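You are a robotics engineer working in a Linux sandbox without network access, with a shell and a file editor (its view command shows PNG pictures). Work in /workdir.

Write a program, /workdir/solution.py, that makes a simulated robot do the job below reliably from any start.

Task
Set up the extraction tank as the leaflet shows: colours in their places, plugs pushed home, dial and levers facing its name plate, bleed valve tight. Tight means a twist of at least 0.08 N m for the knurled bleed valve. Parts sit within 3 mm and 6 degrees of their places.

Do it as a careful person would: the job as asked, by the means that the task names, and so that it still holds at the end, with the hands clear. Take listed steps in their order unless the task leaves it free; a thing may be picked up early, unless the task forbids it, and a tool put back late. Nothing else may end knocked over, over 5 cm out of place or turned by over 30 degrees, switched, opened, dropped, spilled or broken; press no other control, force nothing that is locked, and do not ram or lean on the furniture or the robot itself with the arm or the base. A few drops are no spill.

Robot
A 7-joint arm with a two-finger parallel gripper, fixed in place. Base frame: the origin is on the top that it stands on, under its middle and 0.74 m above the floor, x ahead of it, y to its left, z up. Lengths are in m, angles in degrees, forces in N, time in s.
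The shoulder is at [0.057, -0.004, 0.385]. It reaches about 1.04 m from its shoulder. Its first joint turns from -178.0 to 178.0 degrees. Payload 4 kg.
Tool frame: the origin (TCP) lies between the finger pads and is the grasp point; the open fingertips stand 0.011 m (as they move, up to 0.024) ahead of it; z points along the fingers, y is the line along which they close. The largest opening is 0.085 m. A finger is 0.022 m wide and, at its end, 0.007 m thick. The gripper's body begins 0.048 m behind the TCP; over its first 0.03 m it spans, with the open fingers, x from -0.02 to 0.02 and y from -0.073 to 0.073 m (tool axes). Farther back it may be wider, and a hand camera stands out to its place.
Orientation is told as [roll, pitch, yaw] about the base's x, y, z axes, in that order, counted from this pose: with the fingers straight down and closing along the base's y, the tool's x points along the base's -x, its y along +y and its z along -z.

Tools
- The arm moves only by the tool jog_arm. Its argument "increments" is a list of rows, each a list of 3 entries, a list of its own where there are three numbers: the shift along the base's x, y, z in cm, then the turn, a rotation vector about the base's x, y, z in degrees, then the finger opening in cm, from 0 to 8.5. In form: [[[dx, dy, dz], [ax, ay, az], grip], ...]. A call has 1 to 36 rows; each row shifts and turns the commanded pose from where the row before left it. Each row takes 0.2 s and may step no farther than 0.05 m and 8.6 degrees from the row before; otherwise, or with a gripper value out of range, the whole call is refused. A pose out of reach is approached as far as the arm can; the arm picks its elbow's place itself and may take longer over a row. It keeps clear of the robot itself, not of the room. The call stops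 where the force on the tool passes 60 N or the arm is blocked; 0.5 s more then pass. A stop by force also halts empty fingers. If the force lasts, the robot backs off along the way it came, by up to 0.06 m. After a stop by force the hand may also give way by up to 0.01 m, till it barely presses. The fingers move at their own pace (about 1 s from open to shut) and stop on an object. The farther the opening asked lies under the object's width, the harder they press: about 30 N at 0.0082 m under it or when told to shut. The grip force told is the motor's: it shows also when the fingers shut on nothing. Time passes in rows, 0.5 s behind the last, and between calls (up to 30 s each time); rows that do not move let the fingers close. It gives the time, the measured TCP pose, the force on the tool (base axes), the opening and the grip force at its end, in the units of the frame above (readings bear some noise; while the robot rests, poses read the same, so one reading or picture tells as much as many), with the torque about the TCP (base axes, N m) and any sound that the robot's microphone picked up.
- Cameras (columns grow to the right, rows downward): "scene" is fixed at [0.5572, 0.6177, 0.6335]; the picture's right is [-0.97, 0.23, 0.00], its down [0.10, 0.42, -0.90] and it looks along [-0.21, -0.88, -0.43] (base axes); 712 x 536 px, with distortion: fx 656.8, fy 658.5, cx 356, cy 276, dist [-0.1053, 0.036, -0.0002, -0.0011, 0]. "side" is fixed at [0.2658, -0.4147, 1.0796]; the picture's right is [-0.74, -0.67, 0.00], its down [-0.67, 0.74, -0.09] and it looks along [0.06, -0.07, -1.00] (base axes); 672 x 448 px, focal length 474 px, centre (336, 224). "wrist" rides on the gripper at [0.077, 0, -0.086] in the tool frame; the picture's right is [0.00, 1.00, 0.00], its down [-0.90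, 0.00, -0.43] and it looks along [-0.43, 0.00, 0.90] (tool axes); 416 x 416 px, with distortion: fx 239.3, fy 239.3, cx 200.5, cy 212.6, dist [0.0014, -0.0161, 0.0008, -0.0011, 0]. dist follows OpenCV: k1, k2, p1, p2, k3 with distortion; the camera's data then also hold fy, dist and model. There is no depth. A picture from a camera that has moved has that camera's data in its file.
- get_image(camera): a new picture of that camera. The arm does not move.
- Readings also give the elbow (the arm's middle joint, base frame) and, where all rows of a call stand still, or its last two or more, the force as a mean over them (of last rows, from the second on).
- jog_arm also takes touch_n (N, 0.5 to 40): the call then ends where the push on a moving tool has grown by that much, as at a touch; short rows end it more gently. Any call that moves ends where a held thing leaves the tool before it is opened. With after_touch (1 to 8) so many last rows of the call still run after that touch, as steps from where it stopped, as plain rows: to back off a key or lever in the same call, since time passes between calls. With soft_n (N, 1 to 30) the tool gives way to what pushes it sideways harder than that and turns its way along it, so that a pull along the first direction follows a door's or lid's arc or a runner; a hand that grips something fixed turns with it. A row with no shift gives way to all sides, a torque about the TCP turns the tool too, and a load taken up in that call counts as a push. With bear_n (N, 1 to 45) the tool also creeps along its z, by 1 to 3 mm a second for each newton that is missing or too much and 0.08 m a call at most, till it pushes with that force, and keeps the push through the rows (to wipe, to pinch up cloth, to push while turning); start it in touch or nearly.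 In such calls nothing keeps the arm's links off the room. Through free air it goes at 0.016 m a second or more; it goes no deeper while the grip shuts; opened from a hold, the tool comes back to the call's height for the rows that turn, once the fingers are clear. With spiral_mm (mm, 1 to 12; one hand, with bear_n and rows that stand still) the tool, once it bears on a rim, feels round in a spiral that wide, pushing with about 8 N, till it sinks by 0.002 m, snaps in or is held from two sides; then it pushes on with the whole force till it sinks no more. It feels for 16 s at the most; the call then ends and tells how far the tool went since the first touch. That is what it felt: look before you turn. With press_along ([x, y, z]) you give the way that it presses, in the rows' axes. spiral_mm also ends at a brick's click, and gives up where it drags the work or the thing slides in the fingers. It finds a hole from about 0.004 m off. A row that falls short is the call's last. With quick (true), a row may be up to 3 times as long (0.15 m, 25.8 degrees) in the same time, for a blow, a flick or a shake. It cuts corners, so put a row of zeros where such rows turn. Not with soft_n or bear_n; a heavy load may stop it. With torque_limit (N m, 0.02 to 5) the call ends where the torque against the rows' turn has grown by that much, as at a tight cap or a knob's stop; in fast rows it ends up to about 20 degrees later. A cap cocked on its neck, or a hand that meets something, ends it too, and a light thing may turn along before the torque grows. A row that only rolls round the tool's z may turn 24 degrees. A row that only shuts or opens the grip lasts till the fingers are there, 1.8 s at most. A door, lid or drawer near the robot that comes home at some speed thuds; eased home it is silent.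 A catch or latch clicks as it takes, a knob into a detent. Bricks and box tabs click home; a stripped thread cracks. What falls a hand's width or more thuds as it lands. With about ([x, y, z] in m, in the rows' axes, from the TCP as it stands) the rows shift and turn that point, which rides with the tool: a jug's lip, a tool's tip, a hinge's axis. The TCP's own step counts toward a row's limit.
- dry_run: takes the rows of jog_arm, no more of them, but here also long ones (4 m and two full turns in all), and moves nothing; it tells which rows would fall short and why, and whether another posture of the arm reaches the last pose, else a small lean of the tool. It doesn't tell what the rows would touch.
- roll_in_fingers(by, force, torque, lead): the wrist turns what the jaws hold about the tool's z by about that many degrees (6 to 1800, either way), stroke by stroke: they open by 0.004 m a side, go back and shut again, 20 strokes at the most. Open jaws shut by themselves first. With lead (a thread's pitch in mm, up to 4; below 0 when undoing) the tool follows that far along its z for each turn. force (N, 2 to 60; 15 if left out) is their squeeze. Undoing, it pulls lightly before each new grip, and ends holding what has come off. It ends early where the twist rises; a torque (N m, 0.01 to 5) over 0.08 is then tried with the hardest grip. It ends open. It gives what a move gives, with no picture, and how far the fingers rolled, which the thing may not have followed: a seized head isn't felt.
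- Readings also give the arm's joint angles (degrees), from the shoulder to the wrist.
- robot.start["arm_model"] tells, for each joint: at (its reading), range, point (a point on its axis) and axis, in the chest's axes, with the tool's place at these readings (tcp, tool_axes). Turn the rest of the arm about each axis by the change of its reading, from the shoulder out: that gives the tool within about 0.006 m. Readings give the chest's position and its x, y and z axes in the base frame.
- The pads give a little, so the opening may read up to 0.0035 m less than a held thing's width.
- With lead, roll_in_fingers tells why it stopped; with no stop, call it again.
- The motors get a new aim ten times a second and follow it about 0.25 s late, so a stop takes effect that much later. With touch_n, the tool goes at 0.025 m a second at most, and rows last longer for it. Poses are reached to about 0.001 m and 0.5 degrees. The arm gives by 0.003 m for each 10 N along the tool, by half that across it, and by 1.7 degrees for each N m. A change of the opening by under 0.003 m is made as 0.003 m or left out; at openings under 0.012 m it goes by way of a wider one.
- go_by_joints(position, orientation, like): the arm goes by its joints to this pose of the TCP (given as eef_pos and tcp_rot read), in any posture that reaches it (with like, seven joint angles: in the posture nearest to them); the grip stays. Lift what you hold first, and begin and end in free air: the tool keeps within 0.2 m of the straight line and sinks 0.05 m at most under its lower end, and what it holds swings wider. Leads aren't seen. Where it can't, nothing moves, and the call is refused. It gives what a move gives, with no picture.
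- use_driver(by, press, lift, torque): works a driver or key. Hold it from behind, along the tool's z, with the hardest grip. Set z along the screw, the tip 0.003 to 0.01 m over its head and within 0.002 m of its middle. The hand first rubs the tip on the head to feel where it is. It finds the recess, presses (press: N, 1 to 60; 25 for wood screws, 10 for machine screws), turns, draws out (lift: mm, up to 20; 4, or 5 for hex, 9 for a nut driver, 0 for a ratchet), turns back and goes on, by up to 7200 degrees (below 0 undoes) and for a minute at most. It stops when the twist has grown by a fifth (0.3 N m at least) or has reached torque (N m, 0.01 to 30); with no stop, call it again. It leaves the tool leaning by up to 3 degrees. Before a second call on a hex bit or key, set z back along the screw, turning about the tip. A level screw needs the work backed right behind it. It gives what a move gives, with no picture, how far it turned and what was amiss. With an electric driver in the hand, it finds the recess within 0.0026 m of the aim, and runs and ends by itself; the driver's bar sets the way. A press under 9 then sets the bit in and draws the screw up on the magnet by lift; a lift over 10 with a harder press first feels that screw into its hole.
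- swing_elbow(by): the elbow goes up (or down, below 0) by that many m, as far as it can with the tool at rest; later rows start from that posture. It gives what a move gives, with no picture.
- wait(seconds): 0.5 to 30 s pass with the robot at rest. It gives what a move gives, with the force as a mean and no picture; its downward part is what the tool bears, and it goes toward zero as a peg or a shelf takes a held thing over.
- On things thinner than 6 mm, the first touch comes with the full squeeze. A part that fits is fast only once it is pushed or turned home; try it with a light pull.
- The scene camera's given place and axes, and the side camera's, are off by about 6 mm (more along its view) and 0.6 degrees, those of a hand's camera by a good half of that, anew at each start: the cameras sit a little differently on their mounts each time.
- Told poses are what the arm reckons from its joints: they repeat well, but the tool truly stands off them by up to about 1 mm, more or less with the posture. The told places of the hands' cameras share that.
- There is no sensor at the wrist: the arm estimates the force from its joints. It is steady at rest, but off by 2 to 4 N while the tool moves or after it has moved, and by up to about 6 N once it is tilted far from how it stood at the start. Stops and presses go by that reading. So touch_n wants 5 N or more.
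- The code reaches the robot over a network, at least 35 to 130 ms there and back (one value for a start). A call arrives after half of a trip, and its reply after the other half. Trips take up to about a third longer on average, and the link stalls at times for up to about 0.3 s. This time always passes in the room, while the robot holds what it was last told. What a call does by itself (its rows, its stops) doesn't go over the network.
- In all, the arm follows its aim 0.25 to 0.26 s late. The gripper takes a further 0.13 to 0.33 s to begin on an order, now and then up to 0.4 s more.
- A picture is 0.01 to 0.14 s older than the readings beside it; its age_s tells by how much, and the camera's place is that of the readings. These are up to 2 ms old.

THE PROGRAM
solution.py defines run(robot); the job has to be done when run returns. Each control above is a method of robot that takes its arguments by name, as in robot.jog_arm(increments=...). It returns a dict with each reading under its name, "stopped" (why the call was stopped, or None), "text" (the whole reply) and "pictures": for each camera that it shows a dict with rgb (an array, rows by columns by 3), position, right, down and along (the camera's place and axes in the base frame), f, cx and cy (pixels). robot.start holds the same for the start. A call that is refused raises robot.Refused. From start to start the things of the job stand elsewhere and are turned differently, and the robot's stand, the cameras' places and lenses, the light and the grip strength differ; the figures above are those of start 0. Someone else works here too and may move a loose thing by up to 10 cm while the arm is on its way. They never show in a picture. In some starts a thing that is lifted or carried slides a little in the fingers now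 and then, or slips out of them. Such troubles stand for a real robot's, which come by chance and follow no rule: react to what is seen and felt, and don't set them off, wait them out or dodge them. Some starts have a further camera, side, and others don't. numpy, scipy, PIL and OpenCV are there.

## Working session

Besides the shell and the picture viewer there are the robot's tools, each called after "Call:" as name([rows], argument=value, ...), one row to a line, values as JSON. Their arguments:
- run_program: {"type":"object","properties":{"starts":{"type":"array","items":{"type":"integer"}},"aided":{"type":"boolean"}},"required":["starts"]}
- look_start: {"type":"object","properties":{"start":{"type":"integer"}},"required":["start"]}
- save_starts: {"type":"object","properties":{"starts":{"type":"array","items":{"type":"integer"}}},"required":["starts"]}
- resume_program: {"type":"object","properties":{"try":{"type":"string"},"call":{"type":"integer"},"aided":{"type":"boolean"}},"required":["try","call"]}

Start 0 reads:
clock: 0.0
eef_pos: [0.4541, -0.3265, 0.2656]
tcp_rot: [0.1, 0.1, 0.0]
wrist_force: [0.0, 0.0, 0.0]
wrist_torque: [0.0, 0.0, 0.0]
width: 0.0851
grip_force: 0.0
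joint angles: [-34.7, 34.6, 8.4, 85.3, -5.5, 60.5, -135.7]
elbow: [0.254, -0.141, 0.731]
chest position: [-0.0002, -0.0, 0.3849]
chest axes: [[1.0, -0.0002, 0.0], [0.0002, 1.0, 0.0], [0.0, 0.0, 1.0]]
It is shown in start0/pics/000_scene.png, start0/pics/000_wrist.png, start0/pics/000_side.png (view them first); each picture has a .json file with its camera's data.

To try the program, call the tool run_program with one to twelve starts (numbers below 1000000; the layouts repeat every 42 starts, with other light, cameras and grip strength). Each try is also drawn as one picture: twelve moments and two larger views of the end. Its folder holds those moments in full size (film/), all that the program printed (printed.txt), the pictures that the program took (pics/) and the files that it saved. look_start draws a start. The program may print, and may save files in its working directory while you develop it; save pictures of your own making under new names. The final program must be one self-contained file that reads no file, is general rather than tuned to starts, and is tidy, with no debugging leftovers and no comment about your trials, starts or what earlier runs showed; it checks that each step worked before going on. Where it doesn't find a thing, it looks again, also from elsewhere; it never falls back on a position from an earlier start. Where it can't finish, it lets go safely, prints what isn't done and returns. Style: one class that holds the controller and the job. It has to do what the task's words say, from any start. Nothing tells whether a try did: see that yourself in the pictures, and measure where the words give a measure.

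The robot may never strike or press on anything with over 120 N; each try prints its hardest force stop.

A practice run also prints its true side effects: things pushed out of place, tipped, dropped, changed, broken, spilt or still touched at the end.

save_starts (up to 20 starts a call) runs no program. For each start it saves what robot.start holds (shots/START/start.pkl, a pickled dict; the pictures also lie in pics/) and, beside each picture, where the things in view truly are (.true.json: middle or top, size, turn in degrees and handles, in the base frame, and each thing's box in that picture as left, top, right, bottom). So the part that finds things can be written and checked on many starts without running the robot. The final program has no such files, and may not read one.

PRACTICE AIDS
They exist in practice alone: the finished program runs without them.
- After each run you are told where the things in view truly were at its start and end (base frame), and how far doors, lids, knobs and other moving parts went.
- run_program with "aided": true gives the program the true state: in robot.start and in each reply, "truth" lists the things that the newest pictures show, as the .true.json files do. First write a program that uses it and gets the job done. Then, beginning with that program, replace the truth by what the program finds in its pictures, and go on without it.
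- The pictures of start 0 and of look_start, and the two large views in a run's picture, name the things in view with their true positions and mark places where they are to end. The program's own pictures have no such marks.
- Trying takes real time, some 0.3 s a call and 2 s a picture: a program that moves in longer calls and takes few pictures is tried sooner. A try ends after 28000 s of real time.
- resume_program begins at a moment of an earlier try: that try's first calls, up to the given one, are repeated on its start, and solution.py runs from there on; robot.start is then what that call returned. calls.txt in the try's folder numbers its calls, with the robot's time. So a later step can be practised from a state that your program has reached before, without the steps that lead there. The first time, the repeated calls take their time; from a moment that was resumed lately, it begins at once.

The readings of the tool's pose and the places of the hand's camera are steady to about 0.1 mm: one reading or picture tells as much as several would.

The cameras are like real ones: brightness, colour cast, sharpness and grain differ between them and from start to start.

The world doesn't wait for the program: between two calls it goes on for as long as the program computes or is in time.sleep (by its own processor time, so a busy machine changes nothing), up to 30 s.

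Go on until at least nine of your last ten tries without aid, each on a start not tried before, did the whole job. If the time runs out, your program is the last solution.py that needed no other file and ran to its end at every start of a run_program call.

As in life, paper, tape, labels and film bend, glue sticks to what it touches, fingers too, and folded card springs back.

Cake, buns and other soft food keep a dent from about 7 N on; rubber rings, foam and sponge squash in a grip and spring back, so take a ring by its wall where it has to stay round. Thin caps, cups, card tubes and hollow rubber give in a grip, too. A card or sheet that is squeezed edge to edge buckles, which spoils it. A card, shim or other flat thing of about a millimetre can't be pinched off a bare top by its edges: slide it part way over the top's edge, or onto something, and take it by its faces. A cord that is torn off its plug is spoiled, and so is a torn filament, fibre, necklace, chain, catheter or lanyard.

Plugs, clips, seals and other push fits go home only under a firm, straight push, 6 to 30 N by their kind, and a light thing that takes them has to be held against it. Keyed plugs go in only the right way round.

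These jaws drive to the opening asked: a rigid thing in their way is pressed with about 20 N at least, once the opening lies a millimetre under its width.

```bash
cd /workdir; ls -laR . | head -50; cat start0/pics/*.json; nproc; free -g; python3 -c "import cv2, scipy, numpy; print(cv2.__version__, scipy.__version__, numpy.__version__)"
```

```text
.:
total 16
drwxr-xr-x  4 agent agent 4096 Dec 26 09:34 .
drwxr-xr-x 22 root  root  4096 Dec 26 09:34 ..
drwxr-xr-x  2 agent agent 4096 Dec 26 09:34 pics
drwxr-xr-x  3 agent agent 4096 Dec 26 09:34 start0

./pics:
total 8
drwxr-xr-x 2 agent agent 4096 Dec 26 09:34 .
drwxr-xr-x 4 agent agent 4096 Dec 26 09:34 ..

./start0:
total 12
drwxr-xr-x 3 agent agent 4096 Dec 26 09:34 .
drwxr-xr-x 4 agent agent 4096 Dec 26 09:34 ..
drwxr-xr-x 2 agent agent 4096 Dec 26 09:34 pics

./start0/pics:
total 1344
drwxr-xr-x 2 agent agent   4096 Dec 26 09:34 .
drwxr-xr-x 3 agent agent   4096 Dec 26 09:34 ..
-rw-r--r-- 1 agent agent    271 Jan  1  1970 000_scene.json
-rw-r--r-- 1 agent agent 581988 Jan  1  1970 000_scene.png
-rw-r--r-- 1 agent agent    199 Jan  1  1970 000_side.json
-rw-r--r-- 1 agent agent 500707 Jan  1  1970 000_side.png
-rw-r--r-- 1 agent agent    275 Jan  1  1970 000_wrist.json
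-rw-r--r-- 1 agent agent 262625 Jan  1  1970 000_wrist.png
{"position": [0.5572, 0.6177, 0.6335], "right": [-0.973, 0.2308, 0.0], "down": [0.1, 0.4214, -0.9013], "along": [-0.208, -0.877, -0.4331], "f": 656.8, "cx": 356.0, "cy": 276.0, "fy": 658.5, "dist": [-0.1053, 0.036, -0.0002, -0.0011, 0], "model": "radial", "age_s": 0.124}{"position": [0.2658, -0.4147, 1.0796], "right": [-0.7422, -0.6701, 0.0], "down": [-0.6672, 0.739, -0.0933], "along": [0.0625, -0.0693, -0.9956], "f": 474.1, "cx": 336.0, "cy": 224.0, "age_s": 0.109}{"position": [0.3784, -0.3274, 0.3528], "right": [0.0005, 1.0, 0.0007], "down": [0.9027, -0.0007, 0.4301], "along": [0.4301, 0.0004, -0.9027], "f": 239.3, "cx": 200.5, "cy": 212.6, "fy": 239.3, "dist": [0.0014, -0.0161, 0.0008, -0.0011, 0], "model": "radial", "age_s": 0.029}2
               total        used        free      shared  buff/cache   available
Mem:               3           0           3           0           0           3
Swap:              0           0           0
4.12.0 1.16.1 2.3.5
```

View /workdir/start0/pics/000_scene.png

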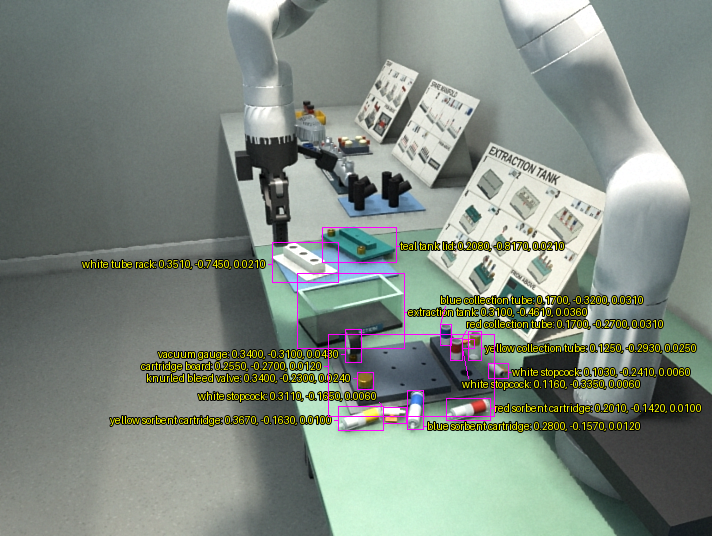

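View /workdir/start0/pics/000_wrist.png

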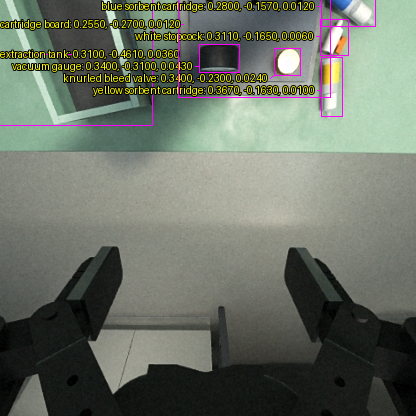

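View /workdir/start0/pics/000_side.png

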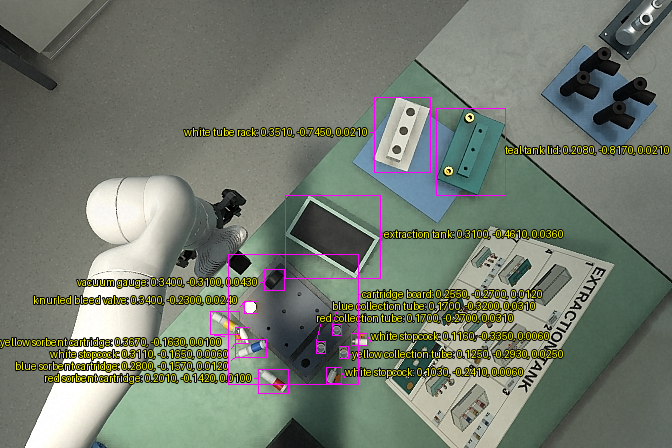

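Call:
save_starts(starts=[0,1,2,3,4,5,6,7,8,9,10,11,12,13,14,15,16,17,18,19])

```text
shots/0: start.pkl, pics/000_scene.true.json, pics/000_wrist.true.json, pics/000_side.true.json
shots/1: start.pkl, pics/000_scene.true.json, pics/000_wrist.true.json, pics/000_side.true.json
shots/2: start.pkl, pics/000_scene.true.json, pics/000_wrist.true.json, pics/000_side.true.json
shots/3: start.pkl, pics/000_scene.true.json, pics/000_wrist.true.json, pics/000_side.true.json
shots/4: start.pkl, pics/000_scene.true.json, pics/000_wrist.true.json, pics/000_side.true.json
shots/5: start.pkl, pics/000_scene.true.json, pics/000_wrist.true.json, pics/000_side.true.json
shots/6: start.pkl, pics/000_scene.true.json, pics/000_wrist.true.json, pics/000_side.true.json
shots/7: start.pkl, pics/000_scene.true.json, pics/000_wrist.true.json, pics/000_side.true.json
shots/8: start.pkl, pics/000_scene.true.json, pics/000_wrist.true.json, pics/000_side.true.json
shots/9: start.pkl, pics/000_scene.true.json, pics/000_wrist.true.json, pics/000_side.true.json
shots/10: start.pkl, pics/000_scene.true.json, pics/000_wrist.true.json, pics/000_side.true.json
shots/11: start.pkl, pics/000_scene.true.json, pics/000_wrist.true.json, pics/000_side.true.json
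shots/12: start.pkl, pics/000_scene.true.json, pics/000_wrist.true.json, pics/000_side.true.json
shots/13: start.pkl, pics/000_scene.true.json, pics/000_wrist.true.json, pics/000_side.true.json
shots/14: start.pkl, pics/000_scene.true.json, pics/000_wrist.true.json, pics/000_side.true.json
shots/15: start.pkl, pics/000_scene.true.json, pics/000_wrist.true.json, pics/000_side.true.json
shots/16: start.pkl, pics/000_scene.true.json, pics/000_wrist.true.json, pics/000_side.true.json
shots/17: start.pkl, pics/000_scene.true.json, pics/000_wrist.true.json, pics/000_side.true.json
shots/18: start.pkl, pics/000_scene.true.json, pics/000_wrist.true.json, pics/000_side.true.json
shots/19: start.pkl, pics/000_scene.true.json, pics/000_wrist.true.json, pics/000_side.true.json
```

Call:
look_start(start=1)

```text
clock: 0.0
eef_pos: [0.4467, 0.3087, 0.3552]
tcp_rot: [0.0, 0.0, 0.0]
wrist_force: [0.0, 0.0, 0.0]
wrist_torque: [0.0, 0.0, 0.0]
width: 0.0852
grip_force: 0.1
joint angles: [31.8, 28.2, -10.6, 79.3, 5.2, 73.0, 137.3]
elbow: [0.2311, 0.1, 0.756]
chest position: [-0.0002, 0.0001, 0.3847]
chest axes: [[1.0, 0.0, 0.0], [0.0, 1.0, 0.0], [0.0, 0.0, 1.0]]
pictures: runs/002_start1/pics/000_scene.png, runs/002_start1/pics/000_wrist.png, runs/002_start1/pics/000_side.png
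```

```bash
cd /workdir; ls shots/0 shots/0/pics; cat shots/0/pics/000_scene.true.json; echo; cat shots/0/pics/000_side.true.json; python3 -c "
import pickle
s=pickle.load(open('shots/0/start.pkl','rb'))
for k,v in s.items():
    if k=='pictures':
        for c,p in v.items(): print(c,{a:(b if a!='rgb' else b.shape) for a,b in p.items()})
    else: print(k,v)
"
```

```text
shots/0:
pics
start.pkl

shots/0/pics:
000_scene.json
000_scene.png
000_scene.true.json
000_side.json
000_side.png
000_side.true.json
000_wrist.json
000_wrist.png
000_wrist.true.json
{"time_s": 0.0, "things": [{"name": "extraction tank", "centre": [0.31, -0.461, 0.036], "size": [0.176, 0.1, 0.072], "yaw": -169.0, "tilt": 0, "foot_top_z": [0.0, 0.072], "box": [297, 273, 404, 348]}, {"name": "white tube rack", "centre": [0.351, -0.745, 0.021], "size": [0.158, 0.082, 0.03], "yaw": 112.0, "tilt": 0, "foot_top_z": [0.006, 0.036], "box": [272, 242, 338, 282]}, {"name": "teal tank lid", "centre": [0.208, -0.817, 0.021], "size": [0.176, 0.1, 0.03], "yaw": -70.0, "tilt": 0, "foot_top_z": [0.006, 0.036], "box": [322, 227, 396, 262]}, {"name": "red collection tube", "centre": [0.17, -0.27, 0.031], "size": [0.018, 0.018, 0.05], "yaw": 90.0, "tilt": 0, "foot_top_z": [0.006, 0.056], "box": [450, 338, 462, 360]}, {"name": "yellow collection tube", "centre": [0.125, -0.293, 0.025], "size": [0.018, 0.018, 0.05], "yaw": -65.0, "tilt": 0, "foot_top_z": [0.0, 0.05], "box": [468, 331, 481, 360]}, {"name": "blue collection tube", "centre": [0.17, -0.32, 0.031], "size": [0.018, 0.018, 0.05], "yaw": 90.0, "tilt": 0, "foot_top_z": [0.006, 0.056], "box": [440, 324, 451, 345]}, {"name": "vacuum gauge", "centre": [0.34, -0.31, 0.043], "size": [0.042, 0.02, 0.067], "yaw": 90.0, "tilt": 0, "foot_top_z": [0.009, 0.076], "box": [345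, 329, 361, 362]}, {"name": "knurled bleed valve", "centre": [0.34, -0.23, 0.024], "size": [0.026, 0.026, 0.029], "yaw": 90.0, "tilt": 0, "foot_top_z": [0.009, 0.038], "box": [357, 372, 373, 389]}, {"name": "white stopcock", "centre": [0.116, -0.335, 0.006], "size": [0.015, 0.026, 0.035], "yaw": -50.0, "tilt": 90, "foot_top_z": [-0.005, 0.016], "box": [462, 339, 474, 348]}, {"name": "red sorbent cartridge", "centre": [0.201, -0.142, 0.01], "size": [0.022, 0.022, 0.071], "yaw": -92.0, "tilt": 88, "foot_top_z": [-0.004, 0.024], "box": [446, 398, 490, 420]}, {"name": "white stopcock", "centre": [0.103, -0.241, 0.006], "size": [0.015, 0.026, 0.035], "yaw": -164.0, "tilt": 90, "foot_top_z": [-0.005, 0.016], "box": [488, 363, 508, 378]}, {"name": "yellow sorbent cartridge", "centre": [0.367, -0.163, 0.01], "size": [0.022, 0.022, 0.071], "yaw": 92.0, "tilt": 88, "foot_top_z": [-0.004, 0.024], "box": [338, 406, 383, 430]}, {"name": "white stopcock", "centre": [0.311, -0.165, 0.006], "size": [0.015, 0.026, 0.035], "yaw": 72.0, "tilt": 90, "foot_top_z": [-0.005, 0.016], "box": [383, 407, 406, 423]}, {"name": "blue sorbent cartridge", "centre": [0.28, -0.157, 0.012], "size": [0.022, 0.022, 0.071], "yaw": 9.0, "tilt": 82, "foot_top_z": [-0.005, 0.03], "box": [407, 390, 423, 429]}, {"name": "cartridge board", "centre": [0.255, -0.27, 0.012], "size": [0.17, 0.24, 0.024], "yaw": 90.0, "tilt": 0, "foot_top_z": [0.0, 0.024], "box": [328, 334, 494, 416]}]}
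{"time_s": 0.0, "things": [{"name": "extraction tank", "centre": [0.31, -0.461, 0.036], "size": [0.176, 0.1, 0.072], "yaw": -169.0, "tilt": 0, "foot_top_z": [0.0, 0.072], "box": [285, 195, 380, 278]}, {"name": "white tube rack", "centre": [0.351, -0.745, 0.021], "size": [0.158, 0.082, 0.03], "yaw": 112.0, "tilt": 0, "foot_top_z": [0.006, 0.036], "box": [374, 97, 430, 172]}, {"name": "teal tank lid", "centre": [0.208, -0.817, 0.021], "size": [0.176, 0.1, 0.03], "yaw": -70.0, "tilt": 0, "foot_top_z": [0.006, 0.036], "box": [436, 108, 505, 195]}, {"name": "red collection tube", "centre": [0.17, -0.27, 0.031], "size": [0.018, 0.018, 0.05], "yaw": 90.0, "tilt": 0, "foot_top_z": [0.006, 0.056], "box": [316, 341, 325, 353]}, {"name": "yellow collection tube", "centre": [0.125, -0.293, 0.025], "size": [0.018, 0.018, 0.05], "yaw": -65.0, "tilt": 0, "foot_top_z": [0.0, 0.05], "box": [339, 346, 348, 358]}, {"name": "blue collection tube", "centre": [0.17, -0.32, 0.031], "size": [0.018, 0.018, 0.05], "yaw": 90.0, "tilt": 0, "foot_top_z": [0.006, 0.056], "box": [332, 324, 341, 335]}, {"name": "vacuum gauge", "centre": [0.34, -0.31, 0.043], "size": [0.042, 0.02, 0.067], "yaw": 90.0, "tilt": 0, "foot_top_z": [0.009, 0.076], "box": [264, 269, 284, 290]}, {"name": "knurled bleed valve", "centre": [0.34, -0.23, 0.024], "size": [0.026, 0.026, 0.029], "yaw": 90.0, "tilt": 0, "foot_top_z": [0.009, 0.038], "box": [244, 301, 257, 313]}, {"name": "white stopcock", "centre": [0.116, -0.335, 0.006], "size": [0.015, 0.026, 0.035], "yaw": -50.0, "tilt": 90, "foot_top_z": [-0.005, 0.016], "box": [351, 333, 367, 345]}, {"name": "red sorbent cartridge", "centre": [0.201, -0.142, 0.01], "size": [0.022, 0.022, 0.071], "yaw": -92.0, "tilt": 88, "foot_top_z": [-0.004, 0.024], "box": [258, 369, 288, 393]},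 {"name": "white stopcock", "centre": [0.103, -0.241, 0.006], "size": [0.015, 0.026, 0.035], "yaw": -164.0, "tilt": 90, "foot_top_z": [-0.005, 0.016], "box": [326, 367, 341, 383]}, {"name": "yellow sorbent cartridge", "centre": [0.367, -0.163, 0.01], "size": [0.022, 0.022, 0.071], "yaw": 92.0, "tilt": 88, "foot_top_z": [-0.004, 0.024], "box": [210, 311, 239, 334]}, {"name": "white stopcock", "centre": [0.311, -0.165, 0.006], "size": [0.015, 0.026, 0.035], "yaw": 72.0, "tilt": 90, "foot_top_z": [-0.005, 0.016], "box": [235, 327, 249, 343]}, {"name": "blue sorbent cartridge", "centre": [0.28, -0.157, 0.012], "size": [0.022, 0.022, 0.071], "yaw": 9.0, "tilt": 82, "foot_top_z": [-0.005, 0.03], "box": [235, 339, 266, 357]}, {"name": "cartridge board", "centre": [0.255, -0.27, 0.012], "size": [0.17, 0.24, 0.024], "yaw": 90.0, "tilt": 0, "foot_top_z": [0.0, 0.024], "box": [228, 254, 358, 384]}]}stopped None
text clock: 0.0
eef_pos: [0.4541, -0.3265, 0.2656]
tcp_rot: [0.1, 0.1, 0.0]
wrist_force: [0.0, 0.0, 0.0]
wrist_torque: [0.0, 0.0, 0.0]
width: 0.0851
grip_force: 0.0
joint angles: [-34.7, 34.6, 8.4, 85.3, -5.5, 60.5, -135.7]
elbow: [0.254, -0.141, 0.731]
chest position: [-0.0002, -0.0, 0.3849]
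chest axes: [[1.0, -0.0002, 0.0], [0.0002, 1.0, 0.0], [0.0, 0.0, 1.0]]
clock 0.0
eef_pos [0.4541, -0.3265, 0.2656]
tcp_rot [0.1, 0.1, 0.0]
wrist_force [0.0, 0.0, 0.0]
wrist_torque [0.0, 0.0, 0.0]
width 0.0851
grip_force 0.0
joint angles [-34.7, 34.6, 8.4, 85.3, -5.5, 60.5, -135.7]
elbow [0.254, -0.141, 0.731]
chest position [-0.0002, -0.0, 0.3849]
chest axes [[1.0, -0.0002, 0.0], [0.0002, 1.0, 0.0], [0.0, 0.0, 1.0]]
scene {'position': array([0.5572, 0.6177, 0.6335]), 'right': array([-0.973 ,  0.2308,  0.    ]), 'down': array([ 0.1   ,  0.4214, -0.9013]), 'along': array([-0.208 , -0.877 , -0.4331]), 'f': 656.8, 'cx': 356.0, 'cy': 276.0, 'fy': 658.5, 'dist': array([-0.1053,  0.036 , -0.0002, -0.0011,  0.    ]), 'model': 'radial', 'age_s': 0.124, 'rgb': (536, 712, 3)}
wrist {'position': array([ 0.3784, -0.3274,  0.3528]), 'right': array([5.e-04, 1.e+00, 7.e-04]), 'down': array([ 9.027e-01, -7.000e-04,  4.301e-01]), 'along': array([ 4.301e-01,  4.000e-04, -9.027e-01]), 'f': 239.3, 'cx': 200.5, 'cy': 212.6, 'fy': 239.3, 'dist': array([ 0.0014, -0.0161,  0.0008, -0.0011,  0.    ]), 'model': 'radial', 'age_s': 0.029, 'rgb': (416, 416, 3)}
side {'position': array([ 0.2658, -0.4147,  1.0796]), 'right': array([-0.7422, -0.6701,  0.    ]), 'down': array([-0.6672,  0.739 , -0.0933]), 'along': array([ 0.0625, -0.0693, -0.9956]), 'f': 474.1, 'cx': 336.0, 'cy': 224.0, 'age_s': 0.109, 'rgb': (448, 672, 3)}
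arm_model {'at': [-34.67, 34.62, 8.37, 85.34, -5.47, 60.54, -135.74], 'range': [[-175.0, 175.0], [-126.0, 126.0], [-175.0, 175.0], [2.0, 145.0], [-175.0, 175.0], [-117.0, 117.0], [-175.0, 175.0]], 'point': [[0.06, 0.0, -0.1283], [0.0569, -0.0044, 0.0], [0.1516, -0.0777, 0.1732], [0.2541, -0.1409, 0.3458], [0.3882, -0.2627, 0.2424], [0.4543, -0.3269, 0.1902], [0.4542, -0.3265, 0.0227]], 'axis': [[0.0, 0.0, 1.0], [0.5689, 0.8224, 0.0], [-0.4672, 0.3232, -0.8229], [0.6613, 0.7456, -0.0827], [-0.6229, 0.6072, 0.4933], [0.6981, 0.716, 0.0003], [0.0011, -0.0014, 1.0]], 'slides': [False, False, False, False, False, False, False], 'tcp': [0.4541, -0.3263, -0.1193], 'tool_axes': [[-1.0, 0.0003, 0.0011], [0.0003, 1.0, 0.0014], [-0.0011, 0.0014, -1.0]]}
```

View /workdir/runs/002_start1/pics/000_scene.png

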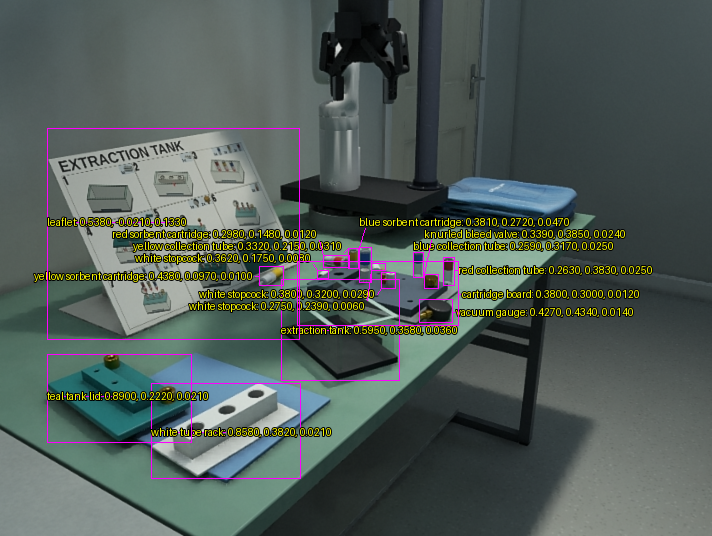

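View /workdir/runs/002_start1/pics/000_side.png

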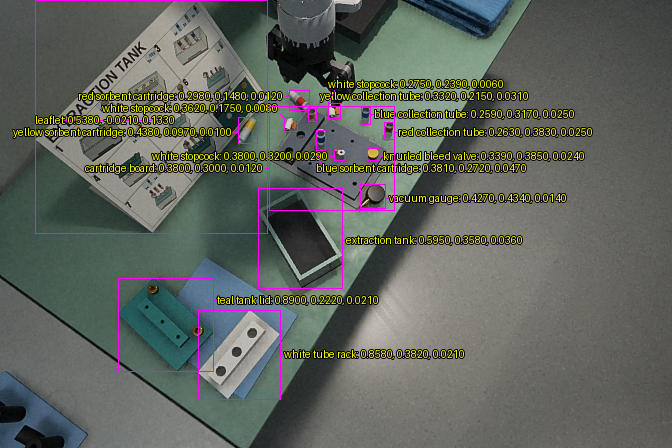

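Call:
save_starts(starts=[20,21,22,23,24,25,26,27,28,29,30,31,32,33,34,35,36,37,38,39])

```text
shots/20: start.pkl, pics/000_scene.true.json, pics/000_wrist.true.json, pics/000_side.true.json
shots/21: start.pkl, pics/000_scene.true.json, pics/000_wrist.true.json, pics/000_side.true.json
shots/22: start.pkl, pics/000_scene.true.json, pics/000_wrist.true.json, pics/000_side.true.json
shots/23: start.pkl, pics/000_scene.true.json, pics/000_wrist.true.json, pics/000_side.true.json
shots/24: start.pkl, pics/000_scene.true.json, pics/000_wrist.true.json, pics/000_side.true.json
shots/25: start.pkl, pics/000_scene.true.json, pics/000_wrist.true.json, pics/000_side.true.json
shots/26: start.pkl, pics/000_scene.true.json, pics/000_wrist.true.json, pics/000_side.true.json
shots/27: start.pkl, pics/000_scene.true.json, pics/000_wrist.true.json, pics/000_side.true.json
shots/28: start.pkl, pics/000_scene.true.json, pics/000_wrist.true.json, pics/000_side.true.json
shots/29: start.pkl, pics/000_scene.true.json, pics/000_wrist.true.json, pics/000_side.true.json
shots/30: start.pkl, pics/000_scene.true.json, pics/000_wrist.true.json, pics/000_side.true.json
shots/31: start.pkl, pics/000_scene.true.json, pics/000_wrist.true.json, pics/000_side.true.json
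shots/32: start.pkl, pics/000_scene.true.json, pics/000_wrist.true.json, pics/000_side.true.json
shots/33: start.pkl, pics/000_scene.true.json, pics/000_wrist.true.json, pics/000_side.true.json
shots/34: start.pkl, pics/000_scene.true.json, pics/000_wrist.true.json, pics/000_side.true.json
shots/35: start.pkl, pics/000_scene.true.json, pics/000_wrist.true.json, pics/000_side.true.json
shots/36: start.pkl, pics/000_scene.true.json, pics/000_wrist.true.json, pics/000_side.true.json
shots/37: start.pkl, pics/000_scene.true.json, pics/000_wrist.true.json, pics/000_side.true.json
shots/38: start.pkl, pics/000_scene.true.json, pics/000_wrist.true.json, pics/000_side.true.json
shots/39: start.pkl, pics/000_scene.true.json, pics/000_wrist.true.json, pics/000_side.true.json
```

Call:
save_starts(starts=[40,41,42,43,44,45])

```text
shots/40: start.pkl, pics/000_scene.true.json, pics/000_wrist.true.json, pics/000_side.true.json
shots/41: start.pkl, pics/000_scene.true.json, pics/000_wrist.true.json, pics/000_side.true.json
shots/42: start.pkl, pics/000_scene.true.json, pics/000_wrist.true.json, pics/000_side.true.json
shots/43: start.pkl, pics/000_scene.true.json, pics/000_wrist.true.json, pics/000_side.true.json
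shots/44: start.pkl, pics/000_scene.true.json, pics/000_wrist.true.json, pics/000_side.true.json
shots/45: start.pkl, pics/000_scene.true.json, pics/000_wrist.true.json, pics/000_side.true.json
```

```bash
cd /workdir; mkdir -p dev viz; cat > dev/survey.py <<'E'
import pickle, json, glob, numpy as np, cv2
for s in range(46):
    st=pickle.load(open(f'shots/{s}/start.pkl','rb'))
    th={}
    L=[]
    for f in glob.glob(f'shots/{s}/pics/*.true.json'):
        for t in json.load(open(f))['things']:
            k=(t['name'],tuple(t['centre']))
            if k not in th: th[k]=t
    print('==',s,st['eef_pos'],st['tcp_rot'],'scene',st['pictures']['scene']['position'],st['pictures']['scene']['rgb'].shape[:2], 'side' in st['pictures'] and st['pictures']['side']['position'])
    out=[]
    for k,t in sorted(th.items()):
        n=''.join(w[:3] for w in t['name'].split()[:2])
        out.append(f"{n}({t['centre'][0]*1000:.0f},{t['centre'][1]*1000:.0f},{t['centre'][2]*1000:.0f} y{t['yaw']:.0f} t{t['tilt']})")
    print('  '+' '.join(out))
E
python3 dev/survey.py | head -44
```

```text
== 0 [0.4541, -0.3265, 0.2656] [0.1, 0.1, 0.0] scene [0.5572 0.6177 0.6335] (536, 712) [ 0.2658 -0.4147  1.0796]
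  blucol(170,-320,31 y90 t0) blusor(280,-157,12 y9 t82) carboa(255,-270,12 y90 t0) exttan(310,-461,36 y-169 t0) knuble(340,-230,24 y90 t0) redcol(170,-270,31 y90 t0) redsor(201,-142,10 y-92 t88) teatan(208,-817,21 y-70 t0) vacgau(340,-310,43 y90 t0) whisto(103,-241,6 y-164 t90) whisto(116,-335,6 y-50 t90) whisto(311,-165,6 y72 t90) whitub(351,-745,21 y112 t0) yelcol(125,-293,25 y-65 t0) yelsor(367,-163,10 y92 t88)
== 1 [0.4467, 0.3087, 0.3552] [0.0, 0.0, 0.0] scene [1.3156 0.853  0.434 ] (536, 712) [0.8334 0.5933 1.0268]
  blucol(259,317,25 y26 t0) blusor(381,272,47 y-179 t0) carboa(380,300,12 y-179 t0) exttan(595,358,36 y-116 t0) knuble(339,385,24 y-179 t0) lea(538,-21,133 y178 t0) redcol(263,383,25 y17 t0) redsor(298,148,12 y-160 t82) teatan(890,222,21 y82 t0) vacgau(427,434,14 y-106 t93) whisto(275,239,6 y128 t90) whisto(362,175,8 y-77 t90) whisto(380,320,29 y1 t0) whitub(858,382,21 y174 t0) yelcol(332,215,31 y-179 t0) yelsor(438,97,10 y-83 t88)
== 2 [0.474, -0.0356, 0.3689] [0.0, -0.1, -0.1] scene [0.1011 1.0341 0.4875] (536, 712) [0.609  0.4973 1.0461]
  blucol(306,225,25 y-5 t0) blusor(202,409,10 y-155 t88) exttan(585,349,36 y91 t0) knuble(280,440,24 y180 t0) lea(501,-37,133 y165 t0) redcol(374,209,25 y-39 t0) redsor(278,297,46 y-52 t9) teatan(814,290,21 y1 t0) vacgau(373,486,14 y-117 t94) whisto(220,286,8 y-137 t90) whisto(261,491,6 y-153 t90) whisto(370,374,29 y0 t0) whitub(831,437,21 y-178 t0) yelcol(214,207,25 y-128 t0) yelsor(370,327,47 y180 t0)
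== 3 [0.5465, -0.1564, 0.3084] [0.0, 0.0, 0.1] scene [0.267  0.5282 0.4994] (536, 712) [0.7761 0.1195 0.9832]
  blucol(412,39,25 y-149 t0) blusor(375,-152,10 y107 t88) carboa(477,-46,12 y135 t0) exttan(646,-218,36 y44 t0) knuble(509,43,24 y135 t0) lea(342,-437,133 y148 t0) redcol(337,-27,9 y-136 t90) redsor(366,9,10 y143 t88) teatan(755,-433,21 y147 t0) vacgau(566,-14,43 y135 t0) whisto(439,68,6 y-121 t90) whisto(491,-32,29 y-45 t0) whisto(526,-67,29 y-45 t0) whitub(870,-332,21 y-170 t0) yelcol(317,-70,25 y96 t0) yelsor(492,109,14 y-176 t95)
== 4 [0.2835, -0.3145, 0.3459] [0.0, 0.0, 0.1] scene [0.6452 0.6581 0.4745] (536, 712) [ 0.9299 -0.0573  0.9923]
  blucol(373,56,25 y79 t0) blusor(465,167,10 y123 t88) exttan(616,-149,36 y6 t0) knuble(509,113,24 y135 t0) lea(383,-365,133 y133 t0) redcol(417,-35,31 y135 t0) redsor(319,-54,10 y-102 t88) teatan(761,-384,21 y108 t0) vacgau(566,57,43 y135 t0) whisto(342,34,6 y40 t90) whisto(439,-18,27 y-132 t15) whisto(444,117,8 y124 t90) whitub(892,-253,21 y-145 t0) yelcol(364,-72,9 y137 t90) yelsor(415,-97,14 y-33 t94)
== 5 [0.5433, -0.0037, 0.2916] [0.1, -0.1, 0.1] scene [0.3465 0.6708 0.3788] (536, 712) [ 0.984  -0.1152  1.0641]
  blucol(446,-152,25 y59 t0) blusor(440,104,10 y-45 t88) carboa(513,-10,12 y135 t0) exttan(737,-154,36 y45 t0) knuble(544,78,24 y135 t0) lea(451,-381,133 y134 t0) redcol(453,-71,31 y135 t0) redsor(350,-65,12 y165 t82) teatan(799,-392,21 y131 t0) vacgau(631,66,13 y28 t87) whisto(377,-9,8 y170 t90) whisto(407,28,6 y-124 t90) whisto(512,130,7 y-172 t93) whitub(945,-354,21 y-40 t0) yelcol(418,-99,25 y-142 t0) yelsor(528,-66,47 y135 t0)
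== 6 [0.3289, -0.4358, 0.321] [0.0, 0.1, 0.1] scene [0.5469 0.5864 0.4973] (536, 712) [ 0.8348 -0.1755  1.0324]
  blucol(453,-141,31 y135 t0) blusor(388,48,10 y-35 t88) exttan(674,-149,36 y-94 t0) knuble(509,43,24 y135 t0) lea(395,-446,133 y131 t0) redcol(409,-189,9 y-44 t90) redsor(310,-71,10 y-5 t88) teatan(782,-459,21 y154 t0) vacgau(347,-107,14 y27 t93) whisto(466,-116,27 y-130 t15) whisto(492,92,11 y-174 t105) whisto(526,-67,29 y-45 t0) whitub(857,-331,21 y127 t0) yelcol(598,18,25 y112 t0) yelsor(343,7,10 y-19 t88)
== 7 [0.5062, -0.1974, 0.3089] [0.0, 0.0, 0.0] scene [0.0343 0.9085 0.3821] (536, 712) [ 0.7705 -0.0096  1.0643]
  blucol(388,-142,25 y-128 t0) blusor(358,35,10 y99 t88) carboa(477,-46,12 y135 t0) exttan(691,-154,36 y-63 t0) knuble(509,43,24 y135 t0) lea(300,-382,133 y136 t0) redcol(343,-15,9 y-137 t90) redsor(632,39,10 y-154 t88) teatan(744,-461,21 y-47 t0) vacgau(496,126,12 y-11 t82) whisto(322,-61,6 y-113 t90) whisto(415,-173,8 y-161 t73) whisto(491,-32,29 y-45 t0) whitub(828,-338,21 y138 t0) yelcol(339,-121,25 y64 t0) yelsor(416,64,10 y-5 t88)
== 8 [0.451, 0.0925, 0.3686] [0.0, -0.1, 0.1] scene [0.3536 0.6953 0.422 ] (536, 712) [0.8012 0.2644 1.0151]
  blucol(488,-106,31 y135 t0) blusor(439,-138,10 y-128 t88) carboa(513,-10,12 y135 t0) exttan(666,-164,36 y-15 t0) knuble(544,78,24 y135 t0) redcol(456,101,9 y-136 t90) redsor(368,13,10 y174 t88) teatan(797,-390,21 y146 t0) vacgau(643,54,13 y41 t89) whisto(412,-96,11 y-155 t90) whisto(507,116,7 y-140 t93) whisto(594,102,6 y-125 t90) whitub(896,-294,21 y143 t0) yelcol(353,-61,25 y-137 t0) yelsor(470,-50,46 y-16 t8)
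== 9 [0.0679, 0.4548, 0.3513] [0.0, -0.1, 0.1] scene [-0.3113  0.6902  0.4594] (536, 712) [0.5222 0.5093 1.1216]
  blucol(287,266,31 y86 t0) blusor(421,148,10 y-94 t88) exttan(590,363,36 y-113 t0) knuble(330,390,24 y-180 t0) redcol(262,406,25 y10 t0) redsor(258,295,10 y-123 t88) teatan(848,223,21 y168 t0) vacgau(410,390,43 y-180 t0) whisto(256,172,6 y-164 t90) whisto(266,359,6 y21 t90) whisto(401,429,8 y98 t90) whitub(910,401,21 y4 t0) yelcol(263,445,25 y-84 t0) yelsor(256,229,10 y34 t88)
== 10 [0.4595, 0.2682, 0.2615] [0.0, 0.0, 0.1] scene [ 1.7614 -0.021   0.6252] (536, 712) [ 0.9006 -0.0295  1.0202]
  blucol(345,-127,9 y-43 t90) blusor(319,-100,10 y-36 t88) carboa(442,-10,12 y135 t0) exttan(588,-205,36 y6 t0) knuble(474,78,24 y135 t0) redcol(385,80,25 y138 t0) redsor(317,87,10 y135 t88) teatan(742,-392,21 y130 t0) vacgau(575,46,14 y50 t91) whisto(385,-137,8 y-105 t90) whisto(412,114,6 y78 t90) whisto(491,-32,29 y-45 t0) whitub(834,-315,21 y130 t0) yelcol(346,-35,31 y135 t0) yelsor(264,-52,10 y-11 t88)
== 11 [0.4483, 0.2103, 0.293] [0.0, -0.1, 0.1] scene [0.4657 0.9641 0.606 ] (536, 712) [0.6112 0.0248 1.0597]
  blucol(327,-83,31 y146 t0) blusor(456,47,14 y114 t95) carboa(445,-86,12 y132 t0) exttan(585,-312,36 y-130 t0) knuble(482,1,24 y132 t0) redcol(331,-183,9 y130 t90) redsor(297,-165,10 y86 t88) teatan(723,-447,21 y120 t0) vacgau(535,-59,43 y132 t0) whisto(359,-209,6 y175 t90) whisto(382,-10,6 y-56 t90) whisto(412,16,6 y132 t90) whitub(861,-387,21 y121 t0) yelcol(263,-104,25 y-142 t0) yelsor(458,-142,47 y132 t0)
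== 12 [0.5278, 0.1354, 0.2599] [0.0, 0.0, -0.1] scene [ 1.3422 -0.5541  0.4674] (536, 712) [ 0.8113 -0.1675  1.0177]
  blucol(417,-177,31 y135 t0) blusor(321,-183,10 y-151 t88) carboa(442,-81,12 y135 t0) exttan(620,-236,36 y-8 t0) knuble(474,7,24 y135 t0) redcol(276,-129,9 y-55 t90) redsor(376,-224,12 y175 t82) teatan(752,-428,21 y131 t0) vacgau(360,-84,41 y156 t12) whisto(373,-8,6 y139 t90) whisto(434,56,6 y155 t90) whisto(468,87,6 y-52 t90) whitub(843,-349,21 y131 t0) yelcol(272,-110,25 y24 t0) yelsor(458,-136,47 y135 t0)
== 13 [0.4159, 0.3242, 0.3494] [0.1, -0.1, 0.1] scene [-0.0131  0.522   0.4729] (536, 712) [0.874  0.2686 1.4191]
  blucol(406,-88,25 y-48 t0) blusor(408,45,12 y-155 t82) exttan(746,-139,36 y56 t0) knuble(544,78,24 y135 t0) redcol(446,-154,25 y176 t0) redsor(431,96,10 y-49 t88) teatan(794,-385,21 y139 t0) vacgau(634,69,13 y-119 t87) whisto(358,-18,6 y50 t90) whisto(492,100,10 y-171 t104) whisto(526,3,29 y-45 t0) whitub(933,-348,21 y-50 t0) yelcol(417,-35,31 y135 t0) yelsor(511,-91,46 y108 t8)
== 14 [0.4839, -0.2912, 0.2731] [0.0, 0.0, 0.0] scene [0.3544 0.6447 0.5076] (536, 712) [0.9351 0.0424 1.0098]
  blucol(417,-106,31 y135 t0) blusor(422,-30,47 y135 t0) exttan(661,-129,36 y66 t0) knuble(474,78,24 y135 t0) lea(335,-363,133 y125 t0) lidboa(748,-347,3 y134 t0) redcol(382,-71,31 y135 t0) redsor(298,-58,14 y-39 t94) teatan(723,-425,21 y128 t0) vacgau(571,50,12 y-179 t93) whisto(354,-113,6 y-129 t90) whisto(398,78,7 y-133 t93) whisto(456,3,29 y-45 t0) whitub(822,-284,21 y44 t0) yelcol(437,121,25 y20 t0) yelsor(333,41,10 y138 t88)
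== 15 [0.5407, -0.0557, 0.3557] [0.0, 0.0, 0.0] scene [ 1.1384 -0.6921  0.5112] (536, 712) [0.8449 0.2273 1.3533]
  blucol(283,42,25 y159 t0) blusor(476,209,14 y-35 t95) carboa(442,60,12 y135 t0) exttan(575,-116,36 y154 t0) knuble(474,148,24 y135 t0) lea(333,-312,133 y119 t0) redcol(414,169,25 y73 t0) redsor(303,0,10 y-114 t88) teatan(728,-407,21 y38 t0) vacgau(530,92,43 y135 t0) whisto(388,-58,8 y-135 t90) whisto(404,24,28 y155 t15) whisto(547,134,10 y56 t97) whitub(797,-268,21 y131 t0) yelcol(325,-45,9 y-44 t90) yelsor(300,129,10 y-46 t88)
== 16 [0.522, -0.2848, 0.269] [0.0, 0.0, 0.0] scene [ 1.7839 -0.0478  0.5793] (536, 712) [ 0.934  -0.1837  1.0254]
  blucol(362,-216,9 y132 t90) blusor(345,-107,42 y97 t4) carboa(442,-81,12 y135 t0) exttan(532,-238,36 y58 t0) knuble(474,7,24 y135 t0) lea(257,-444,133 y144 t0) redcol(277,-98,25 y3 t0) redsor(295,-69,10 y175 t88) teatan(756,-513,21 y-57 t0) vacgau(530,-49,43 y135 t0) whisto(395,19,6 y-51 t90) whisto(413,50,6 y84 t90) whisto(420,-32,29 y-45 t0) whitub(819,-379,21 y124 t0) yelcol(337,-158,25 y-132 t0) yelsor(331,-20,10 y139 t88)
== 17 [0.5444, -0.0024, 0.2876] [0.1, -0.1, -0.3] scene [0.2554 0.6035 0.4825] (536, 712) [ 1.0114 -0.1424  1.0429]
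  blucol(488,-106,31 y135 t0) blusor(361,-49,14 y144 t95) carboa(513,-10,12 y135 t0) exttan(689,-145,36 y-23 t0) knuble(544,78,24 y135 t0) lea(369,-342,133 y141 t0) redcol(546,164,9 y-14 t90) redsor(417,-107,14 y-173 t94) teatan(812,-395,21 y126 t0) vacgau(601,21,43 y135 t0) whisto(442,-156,6 y154 t90) whisto(446,81,6 y83 t90) whisto(471,110,6 y123 t90) whitub(927,-296,21 y99 t0) yelcol(371,20,9 y36 t90) yelsor(650,51,10 y36 t88)
== 18 [0.355, -0.2952, 0.3614] [0.0, 0.0, 0.1] scene [0.3118 0.5064 0.5255] (536, 712) [ 0.5714 -0.1411  1.0488]
  blucol(399,27,25 y173 t0) blusor(458,-66,47 y135 t0) carboa(477,-46,12 y135 t0) exttan(637,-236,36 y18 t0) knuble(509,43,24 y135 t0) lea(426,-454,133 y131 t0) redcol(355,-133,25 y-177 t0) redsor(389,-39,46 y-68 t8) teatan(816,-471,21 y39 t0) vacgau(391,-173,11 y139 t81) whisto(471,106,6 y65 t90) whisto(491,-32,29 y-45 t0) whisto(526,-67,29 y-45 t0) whitub(871,-314,21 y138 t0) yelcol(319,-67,25 y-120 t0) yelsor(630,49,10 y-129 t88)
== 19 [0.5132, 0.1793, 0.3536] [0.1, 0.0, 0.0] scene [1.3712 0.5038 0.4511] (536, 712) [0.5062 0.6661 1.008 ]
  blucol(306,269,25 y173 t0) blusor(193,403,10 y151 t88) exttan(492,348,36 y94 t0) knuble(280,490,24 y-180 t0) lea(485,23,133 y164 t0) redcol(371,256,25 y-94 t0) redsor(210,356,10 y-174 t88) teatan(848,309,21 y1 t0) vacgau(216,256,10 y-130 t90) whisto(212,455,6 y-139 t90) whisto(318,317,26 y-33 t31) whisto(370,424,29 y0 t0) whitub(801,463,21 y167 t0) yelcol(270,320,31 y180 t0) yelsor(374,588,10 y-107 t88)
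== 20 [0.27, -0.4128, 0.3047] [0.0, -0.2, -0.1] scene [0.4898 0.2521 0.4185] (536, 712) [ 0.0053 -0.4252  1.4081]
  blucol(55,-223,25 y131 t0) blusor(50,-335,10 y-132 t88) carboa(205,-320,12 y90 t0) exttan(206,-602,36 y-179 t0) knuble(290,-280,24 y90 t0) redcol(49,-369,9 y91 t90) redsor(56,-273,12 y129 t82) teatan(139,-808,21 y94 t0) vacgau(160,-214,13 y76 t88) whisto(216,-199,6 y60 t90) whisto(224,-320,29 y-90 t0) whisto(327,-360,8 y0 t90) whitub(259,-799,21 y94 t0) yelcol(285,-210,25 y-14 t0) yelsor(177,-370,47 y90 t0)
== 21 [0.4488, 0.3053, 0.3435] [0.0, 0.0, 0.0] scene [0.1703 0.6833 0.3583] (536, 712) [0.8567 0.0046 1.0538]
  blucol(382,-141,31 y135 t0) blusor(335,-184,10 y157 t88) exttan(564,-223,36 y167 t0) knuble(438,43,24 y135 t0) redcol(346,-106,31 y135 t0) redsor(297,6,12 y106 t82) teatan(718,-401,21 y133 t0) vacgau(551,25,17 y-129 t71) whisto(326,-148,9 y-95 t104) whisto(385,-71,29 y-17 t0) whisto(401,85,8 y102 t70) whitub(805,-319,21 y133 t0) yelcol(261,-111,9 y136 t90) yelsor(215,-17,10 y120 t88)
```

```bash
cd /workdir; cat > dev/mont.py <<'E'
import pickle, numpy as np, cv2,sys
def mont(ims,cols,w,h):
    rows=(len(ims)+cols-1)//cols
    M=np.zeros((rows*h,cols*w,3),np.uint8)
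    for i,im in enumerate(ims):
        M[i//cols*h:i//cols*h+h,i%cols*w:i%cols*w+w]=cv2.resize(im,(w,h),interpolation=cv2.INTER_AREA if im.shape[1]>w else cv2.INTER_CUBIC)
    return M
if __name__=='__main__':
  for cam in ['scene','side']:
    for k in range(4):
        ims=[]
        for s in range(k*12,min(46,k*12+12)):
            st=pickle.load(open(f'shots/{s}/start.pkl','rb'))
            im=st['pictures'][cam]['rgb'][:,:,::-1].copy()
            cv2.putText(im,str(s),(10,40),0,1.2,(0,255,255),2)
            ims.append(im)
        cv2.imwrite(f'viz/m_{cam}{k}.png',mont(ims,4,480,360))
E
python3 dev/mont.py
```

```text
(no output)
```

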